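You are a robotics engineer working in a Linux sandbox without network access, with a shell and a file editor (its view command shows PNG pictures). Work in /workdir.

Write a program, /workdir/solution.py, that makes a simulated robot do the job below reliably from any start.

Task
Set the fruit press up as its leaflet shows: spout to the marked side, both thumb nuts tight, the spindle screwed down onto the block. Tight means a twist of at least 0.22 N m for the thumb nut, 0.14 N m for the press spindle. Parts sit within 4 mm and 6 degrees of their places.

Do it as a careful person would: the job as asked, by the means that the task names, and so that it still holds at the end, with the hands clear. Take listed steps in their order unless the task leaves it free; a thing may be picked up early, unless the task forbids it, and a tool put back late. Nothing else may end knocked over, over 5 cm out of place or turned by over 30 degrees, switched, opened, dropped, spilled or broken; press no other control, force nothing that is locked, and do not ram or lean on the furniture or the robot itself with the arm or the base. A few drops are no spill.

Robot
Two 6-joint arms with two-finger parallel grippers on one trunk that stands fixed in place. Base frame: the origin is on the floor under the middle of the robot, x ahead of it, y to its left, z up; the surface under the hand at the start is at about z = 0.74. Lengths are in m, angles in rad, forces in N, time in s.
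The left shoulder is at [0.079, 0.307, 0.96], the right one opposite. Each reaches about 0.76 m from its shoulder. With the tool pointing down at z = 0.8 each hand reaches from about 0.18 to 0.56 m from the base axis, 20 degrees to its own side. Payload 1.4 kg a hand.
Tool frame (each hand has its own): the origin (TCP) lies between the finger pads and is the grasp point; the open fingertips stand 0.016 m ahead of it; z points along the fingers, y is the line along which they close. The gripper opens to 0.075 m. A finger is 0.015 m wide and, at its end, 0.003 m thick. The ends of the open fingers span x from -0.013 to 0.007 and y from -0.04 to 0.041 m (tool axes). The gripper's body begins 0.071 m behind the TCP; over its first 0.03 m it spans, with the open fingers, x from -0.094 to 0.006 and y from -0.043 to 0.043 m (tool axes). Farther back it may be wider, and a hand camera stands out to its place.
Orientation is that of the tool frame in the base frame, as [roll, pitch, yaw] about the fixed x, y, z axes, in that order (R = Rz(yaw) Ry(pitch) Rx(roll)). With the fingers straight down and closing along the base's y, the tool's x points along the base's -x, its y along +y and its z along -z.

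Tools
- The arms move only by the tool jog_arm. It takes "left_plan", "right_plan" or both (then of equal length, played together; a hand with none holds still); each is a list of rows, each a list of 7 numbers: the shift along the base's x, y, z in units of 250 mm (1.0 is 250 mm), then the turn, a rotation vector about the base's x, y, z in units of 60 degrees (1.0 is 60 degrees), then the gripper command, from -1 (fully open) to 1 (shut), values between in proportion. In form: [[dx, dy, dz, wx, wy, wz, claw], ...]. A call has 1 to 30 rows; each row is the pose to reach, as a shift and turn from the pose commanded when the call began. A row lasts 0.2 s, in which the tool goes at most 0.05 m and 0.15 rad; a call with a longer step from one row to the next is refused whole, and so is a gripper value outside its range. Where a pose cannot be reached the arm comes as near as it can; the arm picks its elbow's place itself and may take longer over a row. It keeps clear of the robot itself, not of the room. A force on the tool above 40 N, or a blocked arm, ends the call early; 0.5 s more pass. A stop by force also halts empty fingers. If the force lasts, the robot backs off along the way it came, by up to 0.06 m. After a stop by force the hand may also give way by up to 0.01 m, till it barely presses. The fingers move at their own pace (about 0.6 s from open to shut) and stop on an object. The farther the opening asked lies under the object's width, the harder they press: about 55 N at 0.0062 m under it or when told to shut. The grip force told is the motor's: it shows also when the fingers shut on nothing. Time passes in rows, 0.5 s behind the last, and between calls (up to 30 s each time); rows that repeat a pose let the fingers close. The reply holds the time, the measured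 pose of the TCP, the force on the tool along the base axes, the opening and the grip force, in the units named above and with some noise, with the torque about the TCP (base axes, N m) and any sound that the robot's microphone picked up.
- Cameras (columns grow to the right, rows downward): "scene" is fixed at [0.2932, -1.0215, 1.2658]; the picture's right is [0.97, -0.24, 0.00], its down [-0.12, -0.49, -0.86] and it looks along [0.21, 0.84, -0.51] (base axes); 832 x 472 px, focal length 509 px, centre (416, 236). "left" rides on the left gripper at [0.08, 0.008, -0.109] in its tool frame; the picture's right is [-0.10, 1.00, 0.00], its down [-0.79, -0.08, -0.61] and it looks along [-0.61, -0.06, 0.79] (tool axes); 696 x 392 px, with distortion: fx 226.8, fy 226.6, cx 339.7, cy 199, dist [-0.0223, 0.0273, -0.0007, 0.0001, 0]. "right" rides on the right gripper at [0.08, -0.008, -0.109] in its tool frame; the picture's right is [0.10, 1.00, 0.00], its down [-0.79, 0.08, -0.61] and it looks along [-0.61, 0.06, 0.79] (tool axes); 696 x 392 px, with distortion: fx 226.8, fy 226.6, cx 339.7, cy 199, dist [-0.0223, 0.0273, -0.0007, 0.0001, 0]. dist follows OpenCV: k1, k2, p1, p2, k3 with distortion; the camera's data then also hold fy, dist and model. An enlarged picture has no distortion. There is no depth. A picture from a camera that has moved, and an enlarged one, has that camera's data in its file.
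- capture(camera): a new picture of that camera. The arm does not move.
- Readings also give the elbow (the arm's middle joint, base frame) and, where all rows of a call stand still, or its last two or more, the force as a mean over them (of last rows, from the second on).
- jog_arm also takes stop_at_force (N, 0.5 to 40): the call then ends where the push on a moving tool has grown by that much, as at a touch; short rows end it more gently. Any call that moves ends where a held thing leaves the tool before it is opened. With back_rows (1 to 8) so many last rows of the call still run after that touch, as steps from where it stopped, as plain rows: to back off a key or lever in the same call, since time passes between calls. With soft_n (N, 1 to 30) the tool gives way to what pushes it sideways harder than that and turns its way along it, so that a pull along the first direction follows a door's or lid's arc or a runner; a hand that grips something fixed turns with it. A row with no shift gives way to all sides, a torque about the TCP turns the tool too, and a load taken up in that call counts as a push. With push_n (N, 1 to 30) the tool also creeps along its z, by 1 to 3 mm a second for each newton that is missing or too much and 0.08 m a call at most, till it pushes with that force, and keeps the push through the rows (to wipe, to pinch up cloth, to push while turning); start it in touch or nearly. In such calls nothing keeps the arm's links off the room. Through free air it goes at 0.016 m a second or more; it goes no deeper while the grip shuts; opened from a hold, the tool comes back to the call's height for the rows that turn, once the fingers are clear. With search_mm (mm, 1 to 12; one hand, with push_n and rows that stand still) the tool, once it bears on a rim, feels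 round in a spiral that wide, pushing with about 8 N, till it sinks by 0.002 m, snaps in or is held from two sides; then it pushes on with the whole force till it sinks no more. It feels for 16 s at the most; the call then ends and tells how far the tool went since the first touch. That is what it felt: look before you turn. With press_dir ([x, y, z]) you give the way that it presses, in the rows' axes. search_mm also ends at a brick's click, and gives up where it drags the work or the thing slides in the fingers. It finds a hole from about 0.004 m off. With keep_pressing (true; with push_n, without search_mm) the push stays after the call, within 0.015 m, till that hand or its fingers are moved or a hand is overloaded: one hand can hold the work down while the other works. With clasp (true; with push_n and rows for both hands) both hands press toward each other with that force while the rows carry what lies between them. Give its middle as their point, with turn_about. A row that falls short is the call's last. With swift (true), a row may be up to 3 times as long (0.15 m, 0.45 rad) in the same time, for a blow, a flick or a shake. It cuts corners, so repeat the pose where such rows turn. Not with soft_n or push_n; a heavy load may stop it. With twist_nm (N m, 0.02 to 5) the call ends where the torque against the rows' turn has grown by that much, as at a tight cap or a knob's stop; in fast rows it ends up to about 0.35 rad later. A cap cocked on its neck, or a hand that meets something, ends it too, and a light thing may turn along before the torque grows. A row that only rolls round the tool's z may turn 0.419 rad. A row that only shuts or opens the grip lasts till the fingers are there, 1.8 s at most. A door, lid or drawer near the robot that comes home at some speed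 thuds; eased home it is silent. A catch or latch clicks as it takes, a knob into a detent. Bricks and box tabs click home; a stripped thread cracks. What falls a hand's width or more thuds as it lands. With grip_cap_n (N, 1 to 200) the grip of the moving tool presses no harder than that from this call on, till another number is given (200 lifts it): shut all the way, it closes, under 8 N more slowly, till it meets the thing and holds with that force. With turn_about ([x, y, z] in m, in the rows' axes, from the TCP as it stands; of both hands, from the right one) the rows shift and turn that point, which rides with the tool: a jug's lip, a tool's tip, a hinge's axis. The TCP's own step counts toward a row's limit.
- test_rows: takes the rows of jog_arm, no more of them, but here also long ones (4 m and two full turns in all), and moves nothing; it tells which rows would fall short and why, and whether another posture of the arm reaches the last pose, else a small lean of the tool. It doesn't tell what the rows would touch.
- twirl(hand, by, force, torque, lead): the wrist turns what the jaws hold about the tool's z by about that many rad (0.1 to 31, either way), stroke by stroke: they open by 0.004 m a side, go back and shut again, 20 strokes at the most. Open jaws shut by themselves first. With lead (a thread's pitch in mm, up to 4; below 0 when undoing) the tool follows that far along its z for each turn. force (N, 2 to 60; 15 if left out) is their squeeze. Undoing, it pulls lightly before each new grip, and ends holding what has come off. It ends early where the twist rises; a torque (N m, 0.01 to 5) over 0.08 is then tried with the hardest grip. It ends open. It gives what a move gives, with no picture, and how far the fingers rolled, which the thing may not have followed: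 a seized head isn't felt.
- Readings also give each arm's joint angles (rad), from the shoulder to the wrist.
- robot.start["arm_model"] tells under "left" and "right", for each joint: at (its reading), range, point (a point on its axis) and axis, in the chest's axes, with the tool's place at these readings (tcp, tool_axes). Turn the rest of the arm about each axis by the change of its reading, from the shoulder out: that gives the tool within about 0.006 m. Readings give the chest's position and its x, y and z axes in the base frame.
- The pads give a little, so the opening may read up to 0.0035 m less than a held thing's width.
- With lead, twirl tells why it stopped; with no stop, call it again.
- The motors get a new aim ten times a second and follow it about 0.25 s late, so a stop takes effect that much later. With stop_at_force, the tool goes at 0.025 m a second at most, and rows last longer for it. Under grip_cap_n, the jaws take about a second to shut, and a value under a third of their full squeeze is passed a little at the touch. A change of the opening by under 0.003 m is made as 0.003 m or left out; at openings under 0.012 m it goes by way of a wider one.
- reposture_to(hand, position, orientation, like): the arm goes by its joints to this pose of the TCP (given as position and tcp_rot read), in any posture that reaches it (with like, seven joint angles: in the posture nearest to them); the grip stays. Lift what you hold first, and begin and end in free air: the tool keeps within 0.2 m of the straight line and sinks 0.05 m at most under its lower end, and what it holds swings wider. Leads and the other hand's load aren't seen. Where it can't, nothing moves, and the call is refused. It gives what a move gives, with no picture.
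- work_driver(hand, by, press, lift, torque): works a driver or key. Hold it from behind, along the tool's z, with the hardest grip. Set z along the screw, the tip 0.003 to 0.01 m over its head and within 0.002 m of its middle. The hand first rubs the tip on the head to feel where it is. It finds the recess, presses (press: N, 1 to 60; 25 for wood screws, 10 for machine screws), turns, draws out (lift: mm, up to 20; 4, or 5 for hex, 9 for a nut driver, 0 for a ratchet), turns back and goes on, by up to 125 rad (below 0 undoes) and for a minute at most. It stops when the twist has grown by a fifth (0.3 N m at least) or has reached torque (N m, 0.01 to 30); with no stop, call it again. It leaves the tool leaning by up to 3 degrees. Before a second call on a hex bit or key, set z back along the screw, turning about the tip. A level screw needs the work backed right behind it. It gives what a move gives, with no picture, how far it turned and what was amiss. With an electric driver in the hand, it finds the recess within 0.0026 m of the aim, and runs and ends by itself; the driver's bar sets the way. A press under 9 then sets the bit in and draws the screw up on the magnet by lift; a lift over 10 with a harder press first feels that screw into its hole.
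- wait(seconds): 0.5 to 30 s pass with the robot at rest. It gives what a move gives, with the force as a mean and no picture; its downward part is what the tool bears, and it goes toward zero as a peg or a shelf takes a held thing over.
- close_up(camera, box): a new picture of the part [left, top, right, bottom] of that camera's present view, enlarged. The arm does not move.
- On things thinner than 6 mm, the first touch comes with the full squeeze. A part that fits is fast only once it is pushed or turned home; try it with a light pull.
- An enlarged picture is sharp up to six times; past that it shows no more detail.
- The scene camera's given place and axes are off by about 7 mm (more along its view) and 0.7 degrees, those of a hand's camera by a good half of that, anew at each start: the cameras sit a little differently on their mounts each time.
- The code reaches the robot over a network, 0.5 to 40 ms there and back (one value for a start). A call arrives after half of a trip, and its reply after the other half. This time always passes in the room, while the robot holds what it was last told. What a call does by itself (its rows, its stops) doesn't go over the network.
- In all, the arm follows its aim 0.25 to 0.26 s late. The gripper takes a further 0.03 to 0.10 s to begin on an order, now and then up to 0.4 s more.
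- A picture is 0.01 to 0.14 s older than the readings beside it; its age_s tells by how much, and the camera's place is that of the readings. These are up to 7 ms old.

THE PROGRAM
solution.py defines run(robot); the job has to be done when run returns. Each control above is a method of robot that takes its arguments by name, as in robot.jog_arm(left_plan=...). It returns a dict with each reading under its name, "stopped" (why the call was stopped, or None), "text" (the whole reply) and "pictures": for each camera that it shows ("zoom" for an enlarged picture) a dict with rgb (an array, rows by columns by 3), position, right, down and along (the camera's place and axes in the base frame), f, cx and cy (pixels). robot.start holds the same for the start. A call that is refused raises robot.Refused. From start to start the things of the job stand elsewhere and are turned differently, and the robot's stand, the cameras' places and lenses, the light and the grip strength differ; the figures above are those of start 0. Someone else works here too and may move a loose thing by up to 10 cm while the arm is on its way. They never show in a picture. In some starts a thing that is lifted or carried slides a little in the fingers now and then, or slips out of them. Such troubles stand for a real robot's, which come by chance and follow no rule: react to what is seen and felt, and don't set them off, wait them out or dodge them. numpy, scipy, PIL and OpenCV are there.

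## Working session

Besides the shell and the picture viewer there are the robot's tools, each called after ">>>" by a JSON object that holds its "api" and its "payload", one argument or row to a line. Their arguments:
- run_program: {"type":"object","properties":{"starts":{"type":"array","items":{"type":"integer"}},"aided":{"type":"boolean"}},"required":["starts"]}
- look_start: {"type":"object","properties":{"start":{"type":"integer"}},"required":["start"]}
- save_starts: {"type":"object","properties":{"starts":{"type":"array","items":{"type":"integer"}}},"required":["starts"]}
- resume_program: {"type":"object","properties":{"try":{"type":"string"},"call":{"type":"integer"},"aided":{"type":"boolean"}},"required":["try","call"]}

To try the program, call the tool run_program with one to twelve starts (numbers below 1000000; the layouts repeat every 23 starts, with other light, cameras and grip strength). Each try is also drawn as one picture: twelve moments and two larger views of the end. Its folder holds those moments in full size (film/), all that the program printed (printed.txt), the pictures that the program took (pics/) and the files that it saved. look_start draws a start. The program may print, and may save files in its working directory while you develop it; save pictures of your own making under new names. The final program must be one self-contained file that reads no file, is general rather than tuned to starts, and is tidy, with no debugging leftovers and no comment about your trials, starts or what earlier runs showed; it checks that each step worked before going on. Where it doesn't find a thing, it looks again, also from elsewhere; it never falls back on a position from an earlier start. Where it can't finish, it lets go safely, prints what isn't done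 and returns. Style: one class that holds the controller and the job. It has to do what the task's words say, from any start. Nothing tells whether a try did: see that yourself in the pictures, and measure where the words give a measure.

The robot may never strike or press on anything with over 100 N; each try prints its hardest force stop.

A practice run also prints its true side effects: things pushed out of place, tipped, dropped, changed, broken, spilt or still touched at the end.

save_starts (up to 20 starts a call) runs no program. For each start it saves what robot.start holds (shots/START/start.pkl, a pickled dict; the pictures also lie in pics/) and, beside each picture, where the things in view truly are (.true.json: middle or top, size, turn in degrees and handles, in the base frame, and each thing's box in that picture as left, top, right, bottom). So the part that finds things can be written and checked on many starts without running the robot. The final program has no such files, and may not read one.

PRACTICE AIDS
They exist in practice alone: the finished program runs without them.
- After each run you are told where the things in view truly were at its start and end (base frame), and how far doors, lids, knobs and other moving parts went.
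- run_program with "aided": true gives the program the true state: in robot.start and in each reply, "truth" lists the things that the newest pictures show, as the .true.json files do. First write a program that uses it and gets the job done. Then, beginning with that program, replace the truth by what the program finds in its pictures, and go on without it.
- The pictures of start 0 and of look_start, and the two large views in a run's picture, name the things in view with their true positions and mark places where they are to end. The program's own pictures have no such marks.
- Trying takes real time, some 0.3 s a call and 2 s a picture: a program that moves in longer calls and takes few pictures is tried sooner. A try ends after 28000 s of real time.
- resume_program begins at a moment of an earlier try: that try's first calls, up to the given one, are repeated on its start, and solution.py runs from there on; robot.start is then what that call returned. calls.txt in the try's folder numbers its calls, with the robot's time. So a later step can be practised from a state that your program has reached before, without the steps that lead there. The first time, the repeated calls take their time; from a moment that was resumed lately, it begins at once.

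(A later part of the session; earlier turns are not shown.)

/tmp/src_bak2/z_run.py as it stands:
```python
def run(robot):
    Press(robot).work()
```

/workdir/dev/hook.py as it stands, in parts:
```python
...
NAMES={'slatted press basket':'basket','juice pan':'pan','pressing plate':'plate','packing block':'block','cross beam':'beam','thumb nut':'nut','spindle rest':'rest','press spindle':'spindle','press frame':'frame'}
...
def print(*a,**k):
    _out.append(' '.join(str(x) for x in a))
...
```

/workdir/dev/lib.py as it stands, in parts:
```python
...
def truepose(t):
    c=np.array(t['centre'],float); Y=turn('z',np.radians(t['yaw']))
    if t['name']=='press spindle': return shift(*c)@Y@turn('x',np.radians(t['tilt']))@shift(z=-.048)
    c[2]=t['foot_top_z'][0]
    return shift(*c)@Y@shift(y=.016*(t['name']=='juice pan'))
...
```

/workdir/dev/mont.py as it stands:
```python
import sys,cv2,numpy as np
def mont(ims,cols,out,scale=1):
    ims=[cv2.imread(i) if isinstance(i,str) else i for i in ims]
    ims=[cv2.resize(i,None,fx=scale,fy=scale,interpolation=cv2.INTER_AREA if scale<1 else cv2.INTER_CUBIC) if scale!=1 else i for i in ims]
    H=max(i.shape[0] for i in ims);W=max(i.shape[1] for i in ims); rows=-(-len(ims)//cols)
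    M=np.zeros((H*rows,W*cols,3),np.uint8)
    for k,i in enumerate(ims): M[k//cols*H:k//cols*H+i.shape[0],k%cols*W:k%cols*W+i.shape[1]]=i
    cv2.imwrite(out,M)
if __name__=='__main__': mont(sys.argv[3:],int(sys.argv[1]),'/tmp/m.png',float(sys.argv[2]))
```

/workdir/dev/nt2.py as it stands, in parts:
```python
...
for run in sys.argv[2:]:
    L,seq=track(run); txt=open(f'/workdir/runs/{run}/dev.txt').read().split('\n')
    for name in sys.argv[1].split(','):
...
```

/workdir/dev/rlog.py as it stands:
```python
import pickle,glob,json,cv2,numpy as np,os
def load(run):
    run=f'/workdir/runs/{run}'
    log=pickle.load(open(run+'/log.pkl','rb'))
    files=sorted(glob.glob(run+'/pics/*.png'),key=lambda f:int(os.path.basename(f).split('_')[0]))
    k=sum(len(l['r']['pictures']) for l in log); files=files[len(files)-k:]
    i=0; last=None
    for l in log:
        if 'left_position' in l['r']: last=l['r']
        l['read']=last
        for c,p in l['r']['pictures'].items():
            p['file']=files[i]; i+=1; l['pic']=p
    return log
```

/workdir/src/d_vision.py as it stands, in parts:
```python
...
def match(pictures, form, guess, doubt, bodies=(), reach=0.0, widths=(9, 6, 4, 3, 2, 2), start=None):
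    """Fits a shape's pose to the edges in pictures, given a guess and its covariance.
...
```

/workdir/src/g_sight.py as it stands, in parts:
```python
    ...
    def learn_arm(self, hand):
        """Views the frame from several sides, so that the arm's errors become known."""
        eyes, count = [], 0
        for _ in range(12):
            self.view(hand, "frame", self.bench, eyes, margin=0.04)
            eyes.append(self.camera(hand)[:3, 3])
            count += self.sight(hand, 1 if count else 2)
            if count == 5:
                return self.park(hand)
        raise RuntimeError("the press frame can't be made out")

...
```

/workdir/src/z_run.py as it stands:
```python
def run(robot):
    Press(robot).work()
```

```bash
cd /workdir/dev; cat > s5.py <<'P'
from lib import *
import re,glob
for d in sorted(glob.glob('/workdir/runs/%s_start*'%sys.argv[1])):
    run=os.path.basename(d); L=load(run); F=None; txt=open(d+'/dev.txt').read().split('\n'); by={l['n']:l for l in L}
    for l in L:
        for t in l['r'].get('truth') or []:
            if t['name']=='press frame': F=truepose(t)
    def tp(n,name):
        for k in range(n,n+12):
            c=[truepose(t) for t in by[k]['r'].get('truth') or [] if NAMES.get(t['name'])==name]
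            if c: return ((c[0]-F)[:2,3]*1e3).round().astype(int).tolist()
    out=[]; last={}
    for t in txt:
        m=re.match(r'\[(\d+) \d+s\] (miss|seated) (pan|basket|plate|block) (.*)',t)
        if m and m[2]=='miss': last[m[3]]=int(m[1])
        if m and m[2]=='seated':
            e=re.findall(r'-?[\d.]+',m[4]); out.append(f"{m[3][:3]} {tp(last[m[3]],m[3])}>{tp(int(m[1]),m[3])} e{e[6]},{e[7]}".replace(', ',','))
    print(run[4:],*out)
P
python s5.py 019
```

```text
start1 pan [1,-1]>[1,-1] e-0.2,0.5 bas [2,-1]>[2,-1] e-0.5,-0.3 pla [2,-1]>[2,-1] e-0.3,0.1 blo [3,-1]>[3,-1] e0.1,-0.1
start10 pan [0,0]>[0,0] e-0.1,-0.3 bas [1,-2]>[0,-1] e0.5,-0.4 pla [2,0]>[2,1] e-0.0,-0.5 blo [2,0]>[2,0] e-0.1,0.0
start11 pan [1,-1]>[1,-1] e0.1,0.4 bas [1,1]>[0,0] e0.5,0.1 pla [2,0]>[1,0] e0.4,-0.4 blo [2,0]>[2,1] e0.5,-0.6
start13 pan [2,-1]>[2,-1] e-0.0,0.1 bas [3,0]>[3,0] e-0.7,-0.3 pla [3,-1]>[2,0] e0.1,-0.2 blo [3,-2]>[3,-2] e0.6,-0.1
start14 pan [0,-1]>[0,-1] e0.5,0.6 bas [1,-1]>[1,-1] e-0.5,-0.3 pla [0,-2]>[0,-2] e0.5,-0.1 blo [1,-3]>[1,-3] e-0.2,0.2
start15 pan [1,0]>[0,0] e0.5,-0.0 bas [1,-1]>[1,-1] e0.1,0.3 pla [3,-1]>[3,-1] e-0.1,0.1 blo [3,-3]>[2,-2] e0.3,0.1
start16 pan [1,1]>[1,1] e0.3,0.2 bas [1,2]>[0,2] e0.4,-0.2 pla [2,1]>[2,1] e-0.1,-0.1 blo [2,0]>[2,0] e0.7,0.5
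start17 pan [2,0]>[2,-1] e-0.1,0.7 bas [2,1]>[2,0] e0.2,0.2 pla [3,0]>[3,0] e-0.3,0.5 blo [4,0]>[4,0] e0.4,-0.8
start18 pan [0,-1]>[0,-1] e0.3,-0.2 bas [1,0]>[1,0] e-0.2,-0.6 pla [1,-1]>[1,-1] e0.1,0.4 blo [2,0]>[2,0] e-0.3,-0.6
start2 pan [2,-1]>[1,-1] e0.1,0.5 bas [2,0]>[2,-1] e0.2,0.3 pla [2,-2]>[2,-2] e0.3,0.1 blo [2,-2]>[3,-2] e-0.0,0.6
start4 pan [1,-1]>[1,-1] e0.3,0.2 bas [1,1]>[1,0] e-0.1,0.4 pla [2,-2]>[2,-1] e0.0,0.1 blo [2,0]>[2,0] e-0.4,-0.5
start7 pan [1,-1]>[2,0] e-0.0,0.7 bas [2,2]>[2,2] e0.2,-0.6 pla [3,0]>[3,1] e-0.1,-0.5 blo [2,0]>[2,0] e0.4,-0.8
```

```bash
cd /workdir/runs; awk '/INSTALL block/{f=1} /INSTALL beam/{f=0} f' 019_start17/dev.txt | grep -v -E "bearing|review" | cut -c1-150; grep -E -B2 -A1 "^Trying" 019_start1/dev.txt | grep -v "stopped:" | cut -c1-140
```

```text
INSTALL block
[340 372s] plan block left cost 1.89 final tilt 45 heading 13 at [-0.   -0.    0.02]
[343 379s] look left block 0.79 [-1.0, 1.8, -0.5, 0.0, -0.1, -0.1] vs true [-1.4, 1.0, -1.5, 0.1, -0.5, 48.4]
[345 380s] look left block 0.76 [0.1, 1.1, 0.0, 0.0, -0.1, -0.0] vs true [-1.3, 2.1, -1.4, 0.1, -0.6, 48.4]
[347 384s] took left block 0.0468
[350 387s] hold left block 0.73 [-0.4, 0.0, 0.6, 0.2, -0.3, 0.0] 
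[350 387s] plan block left cost 1.28 final tilt 44 heading -19 at 
[357 399s] hold left block 0.71 [0.3, -0.2, -0.2, 0.2, 0.3, 0.0] 
[359 399s] gauge left block 0.75 [-1.2, -2.5, 0.9, 0.2, 0.9, 0.0] vs true [0.1, 0.4, 0.7, 0.7, 0.5, 47.8]
[362 402s] gauge right block 0.8 [-0.4, -1.4, 0.2, 1.2, -0.1, 0.0] vs true [1.0, 0.5, 0.0, 1.3, -0.9, 47.8]
[362 402s] miss block [2.0, 3.0, -11.4, -0.7, -0.4, -0.5] F [-1.3, 1.3, -0.3] vs true [0.4, -0.7, 0.4, 0.8, 0.1, 47.8]
[369 407s] gauge left block 0.73 [0.2, 1.8, 0.4, 0.1, 0.1, 0.0] vs true [-0.3, -0.1, 0.5, -0.1, 0.1, 47.4]
[371 407s] gauge right block 0.79 [1.4, 2.2, -0.3, 0.2, -0.3, 0.0] vs true [0.9, 0.3, -0.2, -0.1, -0.4, 47.4]
[374 411s] gauge right block 0.73 [0.8, -0.3, 0.6, -0.4, 0.1, -0.0] vs true [0.3, -2.2, 0.7, -0.5, 0.3, 47.4]
[374 411s] miss block [-1.0, -0.2, -2.2, 0.2, 0.1, -0.1] F [-1.1, 0.9, -0.5] vs true [0.4, -0.5, 0.2, -0.2, -0.0, 47.4]
[378 414s] miss block [0.8, -0.9, -17.6, -0.1, -0.1, 0.3] F [-2.6, 1.6, -0.6] vs true [-0.4, 0.1, -0.4, 0.1, 0.1, 48.0]
[379 415s] miss block [0.0, 1.0, -14.7, -0.0, 0.2, 0.3] F [-1.5, 1.8, 0.0] vs true [-0.7, -0.7, -0.3, -0.0, -0.2, 48.0]
[380 416s] miss block [-0.4, 0.2, -11.5, -0.0, 0.1, -0.1] F [-0.3, 0.3, 0.1] vs true [-0.2, -0.9, -0.5, -0.0, -0.1, 47.4]
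[381 418s] miss block [-0.2, -0.2, -3.6, -0.1, -0.0, -0.1] F [0.9, -0.1, 0.5] vs true [-0.5, -0.6, -0.4, 0.1, -0.0, 47.4]
[382 419s] miss block [-0.6, 0.3, 0.5, -0.0, 0.1, -0.1] F [-0.6, 0.2, 0.9] vs true [-0.0, -1.1, -0.5, -0.0, -0.1, 47.4]
[383 420s] miss block [-2.3, 0.9, 1.0, 0.3, 0.6, -0.1] F [-2.5, 1.6, 2.0] vs true [-0.3, -0.6, -1.0, -0.5, -0.4, 47.4]
[384 421s] miss block [-1.9, 1.5, 0.2, 0.5, 0.8, -0.1] F [1.6, -1.5, 3.3] vs true [-0.7, -1.3, -0.2, -0.8, -0.5, 47.4]
[389 426s] gauge left block 0.78 [-0.6, -0.6, 0.6, 0.3, 0.3, 0.0] vs true [0.2, -0.7, 0.5, -0.5, -0.5, 48.4]
[391 426s] gauge right block 0.83 [-0.7, -1.2, 0.1, 1.3, 1.0, 0.0] vs true [0.1, -1.2, 0.0, 0.8, -0.3, 48.4]
[394 428s] gauge right block 0.78 [1.2, 1.8, -0.8, 1.0, 0.7, 0.0] vs true [2.0, 1.8, -0.8, 0.4, -0.4, 48.4]
[394 428s] seated block ([3.0, -1.1, 0.2, 0.3, -0.3, 0.1], 'vs true [0.4, -0.8, 0.2, 0.1, -0.4, 48.3]', 'z', 0.1042)
[186 225s] took left basket 0.0084
Trying again: stopped in row 4 (left hand): the arm was blocked; the commanded pose is now the measured one
[190 231s] hold left basket 0.45 [1.7, -3.4, -0.9, -6.9, 0.4, 0.3] 
--
[384 437s] look right beam 0.82 [-0.1, -1.2, -0.6, 0.1, 0.1, -0.0] vs true [-0.8, -2.5, 0.2, 0.1, -0.5, 0.0]
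[391 444s] took right beam 0.0
Trying again: the fingers missed the beam
[396 451s] look right beam 0.85 [13.3, 0.9, -0.6, 0.0, -0.2, 5.9] vs true [0.5, -2.6, -0.4, 0.2, -0.7, -0.1]
--
[407 463s] took right beam 0.0372
Trying again: stopped in row 6 (right hand): the held thing left the tool; the commanded pose is now the measured one
[414 477s] scan right beam 0.8 1.0 [ 0.6755 -0.2338  0.7378] vs true [-0.2, 0.2, -2.2, 0.2, -0.5, -0.1]
--
[458 548s] plan beam left cost 0.93 final tilt 48 heading -89 at 
Trying again: stopped in row 6 (left hand): the held thing left the tool; the commanded pose is now the measured one
[465 562s] scan right beam 0.86 0.84 [ 0.3051 -0.2203  0.7396] vs true [-0.6, 0.2, -0.4, -0.2, -0.2, -0.5]
--
[478 578s] took right beam 0.0359
Trying again: stopped in row 6 (right hand): the held thing left the tool; the commanded pose is now the measured one
  [483] text: right hand out of reach, approached as far as the arm can: row 6 (row 6: the arm would meet the robot's body; short by 0.01 m 
--
[498 604s] took right beam 0.0359
Trying again: stopped in row 6 (right hand): the held thing left the tool; the commanded pose is now the measured one
[505 615s] scan right beam 0.8 1.0 [ 0.3001 -0.2082  0.7399] vs true [-0.6, 0.3, -0.1, 0.1, -0.4, -0.3]
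```

```bash
cd /workdir; wc -l src/*; cat dev/build.sh; cat src/a_geometry* src/b_parts*
```

```text
  217 src/a_geometry.py
   81 src/b_parts.py
  140 src/c_arm.py
  217 src/d_vision.py
   83 src/e_grips.py
  211 src/f_hands.py
  165 src/g_sight.py
  157 src/h_find.py
  302 src/i_move.py
  105 src/k_screw.py
   36 src/m_job.py
    2 src/z_run.py
 1716 total
#!/bin/bash
# build.sh [experiment]
cd /workdir; python - "$@" <<'P'
import glob,sys,os
out=''
for f in sorted(glob.glob('src/*.py')):
    s=open(f).read().rstrip('\n')+'\n'
    if len(sys.argv)>1 and f.endswith('z_run.py'): continue
    out+=('' if not out else '\n' if s.startswith('    ') else '\n\n')+s
if len(sys.argv)==1:
    import re
    out=re.sub(r'\n    def note\(self, \*items\):\n        pass\n','',out); out=re.sub(r'(?m)^ +self\.note\(.*\n','',out)
if len(sys.argv)>1:
    out+=open('dev/hook.py').read()
    out+='SNAP=%r\n'%(open(os.environ['SNAP'],'rb').read() if os.environ.get('SNAP') else None)
    for a in sys.argv[1:]: out+=open(f'dev/{a}.py').read()
open('solution.py','w').write(out); compile(out,'s','exec'); print(out.count('\n'),'lines')
P
"""Sets the fruit press up: pan, basket, plate, block, beam, thumb nuts, spindle.

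The hand cameras find each part by matching its outline. The press frame serves as the
reference that corrects the arms' readings. One hand works while the other one watches.
Poses are 4 x 4 matrices in the base frame; a part's origin is the middle of its foot.
"""
import cv2
import numpy as np
from numpy.linalg import inv, norm
from scipy.optimize import least_squares
from scipy.sparse import csr_matrix
from scipy.sparse.csgraph import dijkstra
from scipy.spatial import ConvexHull
from scipy.spatial.transform import Rotation

PI = np.pi
EYE = np.eye(4)
TABLE_Z = 0.74
SIDE = {"left": 1, "right": -1}
OTHER = {"left": "right", "right": "left"}


# Poses. All of these also take stacks of poses.

def shift(x=0.0, y=0.0, z=0.0):
    offsets = np.stack(np.broadcast_arrays(x, y, z), -1)
    pose = np.zeros(offsets.shape[:-1] + (4, 4)) + EYE
    pose[..., :3, 3] = offsets
    return pose


def turn(axis, angle):
    i, j = {"x": (1, 2), "y": (2, 0), "z": (0, 1)}[axis]
    pose = np.zeros(np.shape(angle) + (4, 4)) + EYE
    pose[..., i, i] = pose[..., j, j] = np.cos(angle)
    pose[..., j, i] = np.sin(angle)
    pose[..., i, j] = -np.sin(angle)
    return pose


def rigid(rotation, position):
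    pose = shift(*np.moveaxis(np.asarray(position, float), -1, 0))
    pose[..., :3, :3] = rotation
    return pose


def apply(pose, points):
    return np.atleast_2d(points) @ np.swapaxes(pose[..., :3, :3], -1, -2) + pose[..., None, :3, 3]


def nudge(pose, delta):
    """The pose shifted by delta[:3] and turned about its own origin by delta[3:]."""
    spin = Rotation.from_rotvec(delta[..., 3:]).as_matrix()
    return rigid(spin @ pose[..., :3, :3], pose[..., :3, 3] + delta[..., :3])


def gap(start, end):
    """The nudge that leads from start to end."""
    spin = end[..., :3, :3] @ np.swapaxes(start[..., :3, :3], -1, -2)
    return np.concatenate([(end - start)[..., :3, 3], Rotation.from_matrix(spin).as_rotvec()], -1)


def blend(start, end, count):
    return nudge(start, np.linspace(0, 1, count)[:, None] * gap(start, end))


def yaw_of(pose):
    return np.arctan2(pose[1, 0], pose[0, 0])


def heading_of(tool):
    """The bearing toward which a tool with level jaws faces."""
    return np.arctan2(tool[1, 1], tool[0, 1]) - PI / 2


def lean_of(pose):
    return np.arccos(np.clip(pose[2, 2], -1, 1))


def wrap(angle, period=2 * PI):
    return (angle + period / 2) % period - period / 2


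def unit(vectors):
    return vectors / (norm(vectors, axis=-1, keepdims=True) + 1e-12)


def carried(covariance, lever):
    """The covariance of a pose, told for a point at this lever from its origin."""
    jacobian = np.eye(6)
    jacobian[:3, 3:] = np.cross(np.eye(3), lever).T
    return jacobian @ covariance @ jacobian.T


def spread(across, up, lean, yaw):
    return np.diag(np.square([across, across, up, lean, lean, yaw]))


# Shapes: edges that a camera can match, and solids that block a hand or a view.

def ring(radius, z, count, place=EYE, arc=(0, 2 * PI), lobes=0.0):
    angles = arc[0] + (arc[1] - arc[0]) * (np.arange(count)[:, None] + [0.5, 0.501]) / count
    radii = radius + lobes * np.cos(8 * angles)
    pairs = apply(place, np.stack([radii * np.cos(angles), radii * np.sin(angles), 0 * angles + z], -1))
    return [("edge", pairs[:, 0], unit(pairs[:, 1] - pairs[:, 0]))]


def line(start, end, count, place=EYE):
    start, end = apply(place, [start, end])
    points = start + (np.arange(count)[:, None] + 0.5) / count * (end - start)
    return [("edge", points, np.tile(unit(end - start), (count, 1)))]


def tube(radius, low, high, count=0, place=EYE, bore=-1.0):
    """A cylinder along z, with count points on each of its two outlines."""
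    return [("tube", inv(place), radius, low, high, bore, count)]


def hull(corners):
    corners = np.array(corners, float)
    mesh = ConvexHull(corners)
    return [("hull", np.unique(mesh.equations.round(7), axis=0), corners[mesh.simplices])]


def box(low, high, counts=None):
    spans = np.array([low, high], float).T
    corners = [(x, y, z) for x in spans[0] for y in spans[1] for z in spans[2]]
    parts = hull(corners)
    for axis, count in enumerate(counts or ()):
        for corner in corners:
            if count and corner[axis] == low[axis]:
                inset = np.eye(3)[axis] * 0.003
                parts += line(corner + inset, np.where(inset > 0, high, corner) - inset, count)
    return parts


def skin(solid):
    """Balls (x, y, z, radius) that stand for a solid when it is checked for clearance."""
    if solid[0] == "hull":
        weights = np.array([(a, b, 24 - a - b) for a in range(25) for b in range(25 - a)]) / 24
        points = (weights @ solid[2]).reshape(-1, 3)
        points = points[np.unique((points / 0.014).round(), axis=0, return_index=True)[1]]
        sides = np.linspace(solid[2], np.roll(solid[2], 1, axis=1), 4).reshape(-1, 3)
        points = np.unique(np.vstack([sides, points]).round(5), axis=0)
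        return np.c_[points, np.zeros(len(points))]
    _, local, radius, low, high, _, _ = solid
    if high - low > 2.2 * radius:
        heights = np.linspace(low + radius, high - radius, int((high - low) / radius) + 1)
        return np.c_[apply(inv(local), np.outer(heights, [0, 0, 1])), 0 * heights + radius]
    heights = np.linspace(low, high, int((high - low) / 0.03) + 2)
    points = np.vstack([ring(radius, z, int(radius * 450) + 4, inv(local))[0][1] for z in heights])
    return np.c_[points, np.zeros(len(points))]


def shape(parts, pad=0.0):
    edges = [part for part in parts if part[0] == "edge"] or [("edge", np.zeros((0, 3)), np.zeros((0, 3)))]
    solids = [part for part in parts if part[0] != "edge"]
    points = np.vstack([edge[1] for edge in edges])
    balls = np.vstack([skin(solid) for solid in solids]) + [0, 0, 0, pad] if solids else np.c_[points, 0 * points[:, 0]]
    middle = (balls[:, :3].min(0) + balls[:, :3].max(0)) / 2
    return dict(points=points, tangents=np.vstack([edge[2] for edge in edges]), solids=solids, balls=balls,
                middle=middle, radius=(norm(balls[:, :3] - middle, axis=1) + balls[:, 3]).max())


def distance(form, points):
    """How far points (in the shape's axes) are from the shape; below zero inside it."""
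    result = np.full(len(points), np.inf)
    for solid in form["solids"]:
        if solid[0] == "hull":
            away = (points @ solid[1][:, :3].T + solid[1][:, 3]).max(1)
        else:
            _, local, radius, low, high, bore, _ = solid
            x, y, z = apply(local, points).T
            sides = np.array([np.maximum(np.hypot(x, y) - radius, bore - np.hypot(x, y)),
                              np.maximum(low - z, z - high)])
            away = np.hypot(*np.maximum(sides, 0)) + np.minimum(sides.max(0), 0)
        result = np.minimum(result, away)
    return result


def hidden(form, eye, points, pad):
    """Which points (in the shape's axes) the shape, grown by pad, hides from the eye."""
    result = np.zeros(len(points), bool)
    for solid in form["solids"]:
        if solid[0] == "hull":
            outside = points @ solid[1][:, :3].T + solid[1][:, 3] - pad
            rate = (eye - points) @ solid[1][:, :3].T + 1e-12
            enter = np.where(rate < 0, -outside / rate, 0).max(1)
            leave = np.where(rate > 0, -outside / rate, 1).min(1)
            result |= np.maximum(enter, 0) < np.minimum(leave, 1)
        else:
            _, local, radius, low, high, bore, _ = solid
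            start = apply(local, points)
            ray = apply(local, eye) - start + 1e-12
            ends = np.clip((np.array([[low - pad], [high + pad]]) - start[:, 2]) / ray[:, 2], 0, 1)
            enter, leave = ends.min(0), ends.max(0)
            nearest = -(start[:, :2] * ray[:, :2]).sum(1) / (ray[:, :2] ** 2).sum(1)
            steps = np.array([np.clip(nearest, enter, leave), enter, leave])
            off_axis = norm(start[:, :2] + steps[..., None] * ray[:, :2], axis=2)
            result |= (enter < leave) & (off_axis[0] < radius + pad) & (off_axis[1:].max(0) > bore - pad)
    return result


def contours(form, eye):
    """Points and tangents of the shape's edges, with the outlines of its cylinders for this eye."""
    points, tangents = [form["points"]], [form["tangents"]]
    for solid in form["solids"]:
        if solid[0] == "tube" and solid[6]:
            _, local, radius, low, high, _, count = solid
            x, y, _ = apply(local, eye)[0]
            angles = np.arctan2(y, x) + np.repeat([-1, 1], count) * np.arccos(radius / max(np.hypot(x, y), radius))
            heights = np.tile(low + (high - low) * (np.arange(count) + 0.5) / count, 2)
            points.append(apply(inv(local), np.c_[radius * np.cos(angles), radius * np.sin(angles), heights]))
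            tangents.append(np.tile(local[2, :3], (2 * count, 1)))
    return np.vstack(points), np.vstack(tangents)


# The parts of the press. The frame's x runs through its posts; the spout's side is -y.

POST_X, POST_TOP, STUD_TOP, BASE_TOP = 0.088, 0.155, 0.192, 0.025
BEAM_TOP, BAR_Z = 0.021, 0.0852
PINS = turn("z", np.radians([45, 135, -70, -110])) @ shift(x=0.072)
ACROSS = turn("y", PI / 2)


def frame_shape():
    parts = box((-0.111, -0.079, 0.0044), (0.111, 0.079, 0.024), (30, 24, 0))
    for post in shift(x=np.array([-POST_X, POST_X])):
        parts += (tube(0.0082, BASE_TOP, POST_TOP, 20, post) + ring(0.0082, 0.026, 12, post)
                  + ring(0.0082, POST_TOP, 12, post) + tube(0.0046, POST_TOP, STUD_TOP - 0.001, 10, post)
                  + ring(0.004, STUD_TOP - 0.0005, 8, post))
    for pin in PINS:
        parts += tube(0.0035, BASE_TOP, BASE_TOP + 0.012, 0, pin)
    return shape(parts)


def pan_shape():
    arc = (0.22 - PI / 2, 1.5 * PI - 0.22)
    parts = (tube(0.066, 0.002, 0.0213, 4, bore=0.063) + tube(0.064, 0, 0.004) + tube(0.04, 0, 0.009)
             + ring(0.066, 0.0213, 70, arc=arc) + ring(0.063, 0.0213, 70, arc=arc) + ring(0.066, 0.0023, 50, arc=arc)
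             + ring(0.0427, 0.0044, 30) + ring(0.04, 0.009, 44) + box((-0.013, -0.0974, 0.006), (0.013, -0.065, 0.008)))
    for side in (-1, 1):
        inner, outer = 0.0099 * side, 0.0131 * side
        parts += (box((min(inner, outer), -0.0974, 0.006), (max(inner, outer), -0.065, 0.0193))
                  + line((outer, -0.0974, 0.006), (outer, -0.0974, 0.0193), 6))
        for x, z in ((inner, 0.0193), (outer, 0.0193), (outer, 0.006)):
            parts += line((x, -0.068, z), (x, -0.0964, z), 12)
    return shape(parts)


def basket_shape():
    parts = (tube(0.051, 0, 0.084, bore=0.0442) + tube(0.0442, 0, 0.062)
             + ring(0.051, 0.084, 72) + ring(0.0442, 0.084, 72))
    for low, high in ((0.0092, 0.0202), (0.0573, 0.0666)):
        parts += tube(0.0522, low, high, 4, bore=0.051) + ring(0.0522, low, 50) + ring(0.0522, high, 50)
    return shape(parts)


def plate_shape():
    return shape(tube(0.0421, 0.001, 0.0103, 3) + tube(0.0407, 0, 0.012) + ring(0.0421, 0.0103, 70)
                 + ring(0.0407, 0.012, 50) + ring(0.0416, 0.0003, 50) + tube(0.0128, 0.012, 0.0258, 6)
                 + tube(0.011, 0.012, 0.028) + ring(0.0128, 0.0126, 24) + ring(0.0128, 0.0258, 24) + ring(0.011, 0.028, 24))


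def spindle_shape():
    bar = shift(z=BAR_Z) @ ACROSS
    return shape(tube(0.0044, 0.001, 0.03, 12) + ring(0.0036, 0, 12) + tube(0.0059, 0.03, 0.0747, 20)
                 + ring(0.0059, 0.03, 10) + tube(0.011, 0.0747, 0.094, 8) + ring(0.011, 0.0747, 24)
                 + ring(0.011, 0.094, 24) + tube(0.0066, -0.0281, 0.0281, 30, bar)
                 + ring(0.0066, -0.0281, 16, bar) + ring(0.0066, 0.0281, 16, bar))


def leaflet_shape():
    page = np.array([(-0.21, 0, 0), (0.21, 0, 0), (0.21, 0.13, 0.267), (-0.21, 0.13, 0.267)])
    edges = [line(page[index - 1], page[index], count)[0] for index, count in enumerate((40, 70, 40, 30))]
    return shape(hull([*page, (-0.21, 0.25, 0), (0.21, 0.25, 0)]) + edges)


SHAPES = {
    "frame": frame_shape(),
    "pan": pan_shape(),
    "basket": basket_shape(),
    "plate": plate_shape(),
    "block": shape(tube(0.0238, 0, 0.0307, 12) + ring(0.024, 0.0307, 50) + ring(0.0237, 0, 50)
                   + ring(0.0238, 0.0158, 30) + ring(0.011, 0.0319, 40)),
    "beam": shape(box((-0.1078, -0.0178, 0), (0.1078, 0.0178, BEAM_TOP), (36, 10, 5))
                  + ring(0.0051, BEAM_TOP, 20, shift(x=-POST_X)) + ring(0.0051, BEAM_TOP, 20, shift(x=POST_X))
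                  + ring(0.0142, 0.022, 30) + ring(0.0054, 0.022, 20)),
    "nut": shape(tube(0.0163, 0.008, 0.0212) + tube(0.0109, 0, 0.008, 3) + ring(0.0109, 0, 30)
                 + ring(0.0052, 0.0212, 16) + ring(0.0169, 0.0212, 72, lobes=0.00066) + ring(0.0169, 0.008, 56, lobes=0.00066)),
    "spindle": spindle_shape(),
    "rest": shape(box((-0.075, -0.025, 0), (0.075, 0.025, 0.0414), (40, 14, 12))),
    "leaflet": leaflet_shape(),
}
SPOUT = SHAPES["pan"]["points"][:, 1] < -0.067
SHAPES["spout"] = dict(SHAPES["pan"], points=SHAPES["pan"]["points"][SPOUT], tangents=SHAPES["pan"]["tangents"][SPOUT],
                       solids=[solid[:6] + (0,) if solid[0] == "tube" else solid for solid in SHAPES["pan"]["solids"]])
SHAPES["nut 1"] = SHAPES["nut 2"] = SHAPES["nut"]
```

```bash
cd /workdir; cat src/c_arm* src/e_grips*
```

```text
# The arm. Joints: base, shoulder, elbow, wrist pitch, wrist swing, roll.

LINKS = (("z", (0.02, 0, 0)), ("y", (0, 0, 0.264)), ("y", (-0.06, 0, 0.245)),
         ("y", (0, 0, 0.074)), ("x", (0, 0, 0)), ("z", (0.044, 0, 0.1663)))
LOWEST = np.array([-2.5, -1.536, 0.4, -1.536, -1.45, -2.059])
HIGHEST = np.array([2.5, 2.059, 3.054, 1.536, 1.45, 2.059])
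# An arm's errors: six zero errors, six sags, the shift and turn of its stand, the turn of its camera.
USUAL_ERRORS = np.array([0] * 6 + [0, 0.03, -0.02, 0.09, 0.07, 0] + [0, 0, 0, 0, -0.015, 0] + [0] * 3)
ERROR_SPREAD = np.array([0.003, 0.015, 0.02, 0.07, 0.04, 0.05, 0.001, 0.015, 0.03, 0.05, 0.07, 0.001,
                         0.015, 0.007, 0.007, 0.006, 0.009, 0.007, 0.007, 0.007, 0.007])
FULL_GAPE = 0.075
PINCH = np.array([-0.001, 0, 0.009])


def finger(side):
    tip = [(0.006, 0, 0.016), (-0.004, 0, 0.016), (0.006, 0.0035, 0.016), (-0.004, 0.003, 0.016)]
    knee = [(0.007, 0, -0.0145), (-0.034, 0, -0.0145), (0.007, 0.0074, -0.0145), (-0.034, 0.007, -0.0145)]
    root = [(0.007, 0.003, -0.066), (0.007, 0.027, -0.066), (0.007, 0.022, -0.05), (-0.094, 0, -0.066),
            (-0.094, 0.018, -0.066), (-0.094, 0, -0.046), (-0.094, 0.018, -0.046), (-0.045, 0.027, -0.066)]
    return shape(hull(np.multiply(tip + knee, [1, side, 1])) + hull(np.multiply(knee + root, [1, side, 1])))


def fingertips():
    """The outlines of the open fingers as the hand's camera sees them."""
    strokes = [((0.006, 0.0035, 0.015), (0.007, 0.00735, -0.0145), 20),
               ((0.007, 0.00735, -0.0145), (0.007, 0.0133, -0.03), 12),
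               ((-0.0025, 0, 0.015), (-0.0209, 0, -0.005), 16),
               ((0.006, 0.0007, 0.016), (0.006, 0.0023, 0.016), 4)]
    return shape([edge for side in (-1, 1) for start, end, count in strokes
                  for edge in line(start, end, count, np.diag([1, side, 1, 1]) @ shift(y=FULL_GAPE / 2))])


FINGERS = {side: finger(side) for side in (-1, 1)}
FINGERTIPS = fingertips()
ARM_SHAPES = {
    2: shape(tube(0.035, 0.02, 0.27, place=shift(x=-0.06))),
    3: shape(tube(0.036, -0.04, 0.06) + tube(0.038, -0.115, -0.02, place=shift(z=0.07) @ ACROSS)),
    6: shape(box((-0.094, -0.043, -0.086), (0.006, 0.043, -0.06)) + tube(0.03, -0.2, -0.075, place=shift(x=-0.044))
             + tube(0.018, -0.125, -0.075, place=shift(x=-0.086))
             + tube(0.008, -0.02, 0.065, place=shift(z=-0.116) @ ACROSS), pad=0.004),
}
CAMERA_SHAPE = shape(box((-0.015, -0.014, -0.026), (0.015, 0.014, 0.001)), pad=0.004)
TRUNK = shape(box((-0.08, -0.46, 0.8), (0.183, 0.46, 0.868)) + tube(0.035, 0.8, 1.6, place=shift(x=-0.02)))
WALL = shape(box((-3, 0, -3), (3, 3, 3)))


def camera_mount(hand):
    return turn("z", 0.0976 * SIDE[hand]) @ shift(x=0.0805, z=-0.109) @ turn("y", -0.6588) @ turn("z", PI / 2)


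def shoulder(hand):
    return shift(0.06, 0.3 * SIDE[hand], 0.96)


def links(hand, joints):
    """The frames of the six joints and of the tool."""
    pose, frames = shoulder(hand), []
    for index, (axis, reach) in enumerate(LINKS):
        frames.append(pose @ turn(axis, joints[..., index]))
        pose = frames[-1] @ shift(*reach)
    return frames + [pose]


def solve(hand, tool):
    """The joint angles for a tool pose; the elbow comes out straight where it is out of reach."""
    wrist = apply(tool, -np.array(LINKS[5][1]))[..., 0, :] - shoulder(hand)[:3, 3]
    base = np.arctan2(wrist[..., 1], wrist[..., 0])
    axes = turn("z", -base) @ tool
    pitch = np.arctan2(axes[..., 0, 2], axes[..., 2, 2]) % (2 * PI)
    out = np.hypot(wrist[..., 0], wrist[..., 1]) - 0.02 - 0.074 * np.sin(pitch)
    up = wrist[..., 2] - 0.074 * np.cos(pitch)
    upper, fore = 0.264, np.hypot(0.06, 0.245)
    bend = np.arccos(np.clip((out ** 2 + up ** 2 - upper ** 2 - fore ** 2) / (2 * upper * fore), -1, 1))
    lift = np.arctan2(out, up) - np.arctan2(fore * np.sin(bend), upper + fore * np.cos(bend))
    elbow = bend + np.arctan2(0.06, 0.245)
    return np.stack([base, lift, elbow, pitch - lift - elbow, -np.arcsin(np.clip(axes[..., 1, 2], -1, 1)),
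                     np.arctan2(axes[..., 1, 0], axes[..., 1, 1])], -1)


def slack(joints):
    return np.minimum(joints - LOWEST, HIGHEST - joints).min(-1)


def levers(frames):
    """The lever of the hand's weight about each joint."""
    weight = apply(frames[5], (0, 0, 0.04))[..., 0, :]
    return np.stack([-np.cross(frame[..., :3, "xyz".index(axis)], weight - frame[..., :3, 3])[..., 2]
                     for frame, (axis, _) in zip(frames, LINKS)], -1)


def pinch(point, heading, tilt):
    """The tool pose that pinches a point, jaws level, the fingers tilted toward the heading."""
    return shift(*point) @ turn("z", heading) @ turn("y", PI - np.asarray(tilt)) @ shift(*-PINCH)


def sagged(hand, joints, errors):
    """By how much the joints stand off their readings: zero errors, and sag under the hand's weight."""
    return errors[:6] + errors[6:12] * levers(links(hand, joints))


def stand(hand, errors):
    return nudge(shoulder(hand), errors[12:18]) @ inv(shoulder(hand))


def true_links(hand, joints, errors):
    """The frames of the joints and of the tool where they truly are at these readings."""
    return stand(hand, errors) @ np.array(links(hand, joints + sagged(hand, joints, errors)))


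def clearance(movers, obstacles, floor=TABLE_Z):
    """The room (up to 0.06) that shapes have among obstacles, for each of their stacked poses."""
    points = np.concatenate([apply(poses, form["balls"][:, :3]) for form, poses in movers], -2)
    radii = np.concatenate([form["balls"][:, 3] for form, _ in movers])
    room = np.minimum(points[..., 2] - floor, 0.06 + radii)
    squares = np.einsum("...i,...i", points, points)
    for form, pose in obstacles:
        middle = apply(pose, form["middle"])[0]
        near = squares - 2 * points @ middle + middle @ middle < (form["radius"] + 0.06 + radii) ** 2
        if near.any():
            room[near] = np.minimum(room[near], distance(form, apply(inv(pose), points[near])))
    return (room - radii).min(-1)


def lazy_path(lengths, passable):
    """The shortest way from node 0 to node 1 whose edges are all passable, or None."""
    checked = set()
    while True:
        total, previous = dijkstra(csr_matrix(lengths), indices=1, return_predecessors=True)
        if np.isinf(total[0]):
            return None
        path = [0]
        while path[-1] != 1:
            path.append(previous[path[-1]])
        fresh = [edge for edge in zip(path, path[1:]) if edge not in checked]
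        barred = [edge for edge in fresh if not passable(*edge)]
        if not barred:
            return path
        checked.update(fresh)
        for a, b in barred:
            lengths[a, b] = lengths[b, a] = 0
# How the parts are gripped and where they go.

TILTS = np.radians([-30, -20, -10, 0, 10, 20, 30, 40, 45, 50])
ANY_WAY = turn("z", np.arange(24) * PI / 12)
FINE_WAYS = turn("z", np.arange(96) * PI / 48)
EITHER_WAY = turn("z", np.array([0, PI]))
ONE_WAY = EYE[None]
RUN_UP, LIFT, HOVER = 0.05, 0.035, 0.015
ROUGH, DETOUR = 1.5, 3.5
EXITS = unit(np.array([(0, 0, 1), (0, -0.6, 0.8), (0, -0.9, 0.4), (0, -1, 0)]))[:, None] * np.arange(9)[:, None] * 0.02


def grips(poses, width, penalty=0.0):
    """Tool poses in a part's axes, each with the width between the jaws and a cost."""
    return [(pose, width, penalty) for pose in poses]


def wall_grips(radius, z, bearings, width):
    return [grip for bearing in np.radians(bearings) for side in (-1, 1)
            for grip in grips(turn("z", bearing) @ pinch((radius, 0, z), side * PI / 2, TILTS[2:]), width)]


def beam_grips():
    """Level grips across the beam, and grips that lean outward to fetch it from afar."""
    level = [grip for x in (-0.06, -0.045, -0.03, -0.015, 0, 0.02, 0.04)
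             for grip in grips(pinch((x, 0, 0.012), 0, TILTS), 0.036, 300 * x * x)]
    leaning = [grip for x in (-0.06, -0.03, 0, 0.03, 0.06) for lean in np.radians([-21, -17, -12, -7, 7, 12, 17, 21])
               for grip in grips(shift(x, 0, 0.008 + 0.03 * abs(lean)) @ turn("x", lean) @ pinch((0, 0, 0), 0, TILTS[1:8:2]),
                                 0.036, ROUGH + 8 * abs(lean) + 300 * x * x)]
    return level + leaning


def spindle_grips():
    """Grips on the shank, and grips on the handle to fetch it from afar."""
    tilts = np.radians([-105, -90, -75, -60, -50, -40, 60, 70, 80, 90, 100, 110, 120, 130, 140])
    shank = shift(z=0.047) @ turn("z", np.radians([[75], [90], [105]])) @ pinch((0, 0, 0), 0, tilts)
    handle = np.vstack([shift(z=BAR_Z) @ turn("x", -PI / 2) @ turn("z", way) @ shift(x, 0, 0.003) @ turn("z", skew)
                        @ pinch((0, 0, 0), 0, TILTS[4:]) for way in (0, PI) for x in (-0.021, 0.021) for skew in (-0.4, 0, 0.4)])
    shank = shank.reshape(-1, 4, 4)
    return grips(shank, 0.012) + grips(shank @ shift(z=-0.002), 0.012, 0.8) + grips(handle, 0.013, ROUGH)


def handling(name, choices, turns, on, at, depth):
    """How a part is handled: its grips, the turns that leave it alike, what it sits on, where, and how deep in."""
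    poses, widths, penalties = (np.array(column) for column in zip(*choices))
    return dict(name=name, grips=poses, widths=widths, penalties=penalties, gape=min(widths.max() + 0.02, FULL_GAPE),
                turns=turns, seatings=ANY_WAY if name == "spindle" else turns, on=on, at=at, depth=depth, spare=1.0)


def lying(name):
    """The pose in which a part rests on the table, around the origin."""
    return shift(z=0.008) @ turn("x", np.radians(85)) @ shift(z=-0.048) if name == "spindle" else EYE


def squeezed(name, pose):
    """A part's pose in the tool's axes once the flat jaws have turned it to fit them."""
    by_handle = name == "spindle" and apply(inv(pose), PINCH)[0, 2] > 0.07
    for axis in (0, 2) if name == "beam" else (0,) if by_handle else (2,):
        spin = -np.arcsin(pose[1, axis]) * unit(np.cross(pose[:3, axis], (0, 1, 0)))
        pose = nudge(shift(*PINCH), np.r_[0, 0, 0, spin]) @ shift(*-PINCH) @ pose
    return pose


NUT_GRIPS = grips(pinch((0, 0, 0.0155), 0, TILTS), 0.033)
PARTS = {part["name"]: part for part in (
    handling("pan", wall_grips(0.0645, 0.0145, range(-60, 241, 15), 0.003), ONE_WAY, "frame", shift(z=0.026), 0.011),
    handling("basket", wall_grips(0.0476, 0.076, [0], 0.007), ANY_WAY, "pan", shift(z=0.03), 0.018),
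    handling("plate", grips(pinch((0, 0, 0.0235), 0, TILTS), 0.025), ANY_WAY, "basket", shift(z=0.092), 0.023),
    handling("block", grips(pinch((0, 0, 0.02), 0, TILTS), 0.048), ANY_WAY, "plate", shift(z=0.104), 0.016),
    handling("beam", beam_grips(), EITHER_WAY, "frame", shift(z=0.156), 0.034),
    handling("nut 1", NUT_GRIPS, ANY_WAY, "frame", shift(-POST_X, 0, 0.186), 0.006),
    handling("nut 2", NUT_GRIPS, ANY_WAY, "frame", shift(POST_X, 0, 0.186), 0.006),
    handling("spindle", spindle_grips(), EITHER_WAY, "beam", shift(z=0.148), 0.03),
)}
NUT_THREAD = dict(grip=0.017, deeper=0.004, travel=0.0087, pitch=0.0015, gape=0.053, twist=0.42,
                  step=0.055, steps=23, spans=(15, 18, 22, 26, 30))
SPINDLE_THREAD = dict(grip=BAR_Z, deeper=0.008, travel=0.012, pitch=0.003, gape=FULL_GAPE, twist=0.32,
                      step=0.028, steps=18, spans=(21,))
THREADS = {"nut 1": NUT_THREAD, "nut 2": NUT_THREAD, "spindle": SPINDLE_THREAD}


def turning_grip(name, point, heading, tilt):
    return pinch(point, heading, tilt) @ shift(z=THREADS[name]["deeper"])
```

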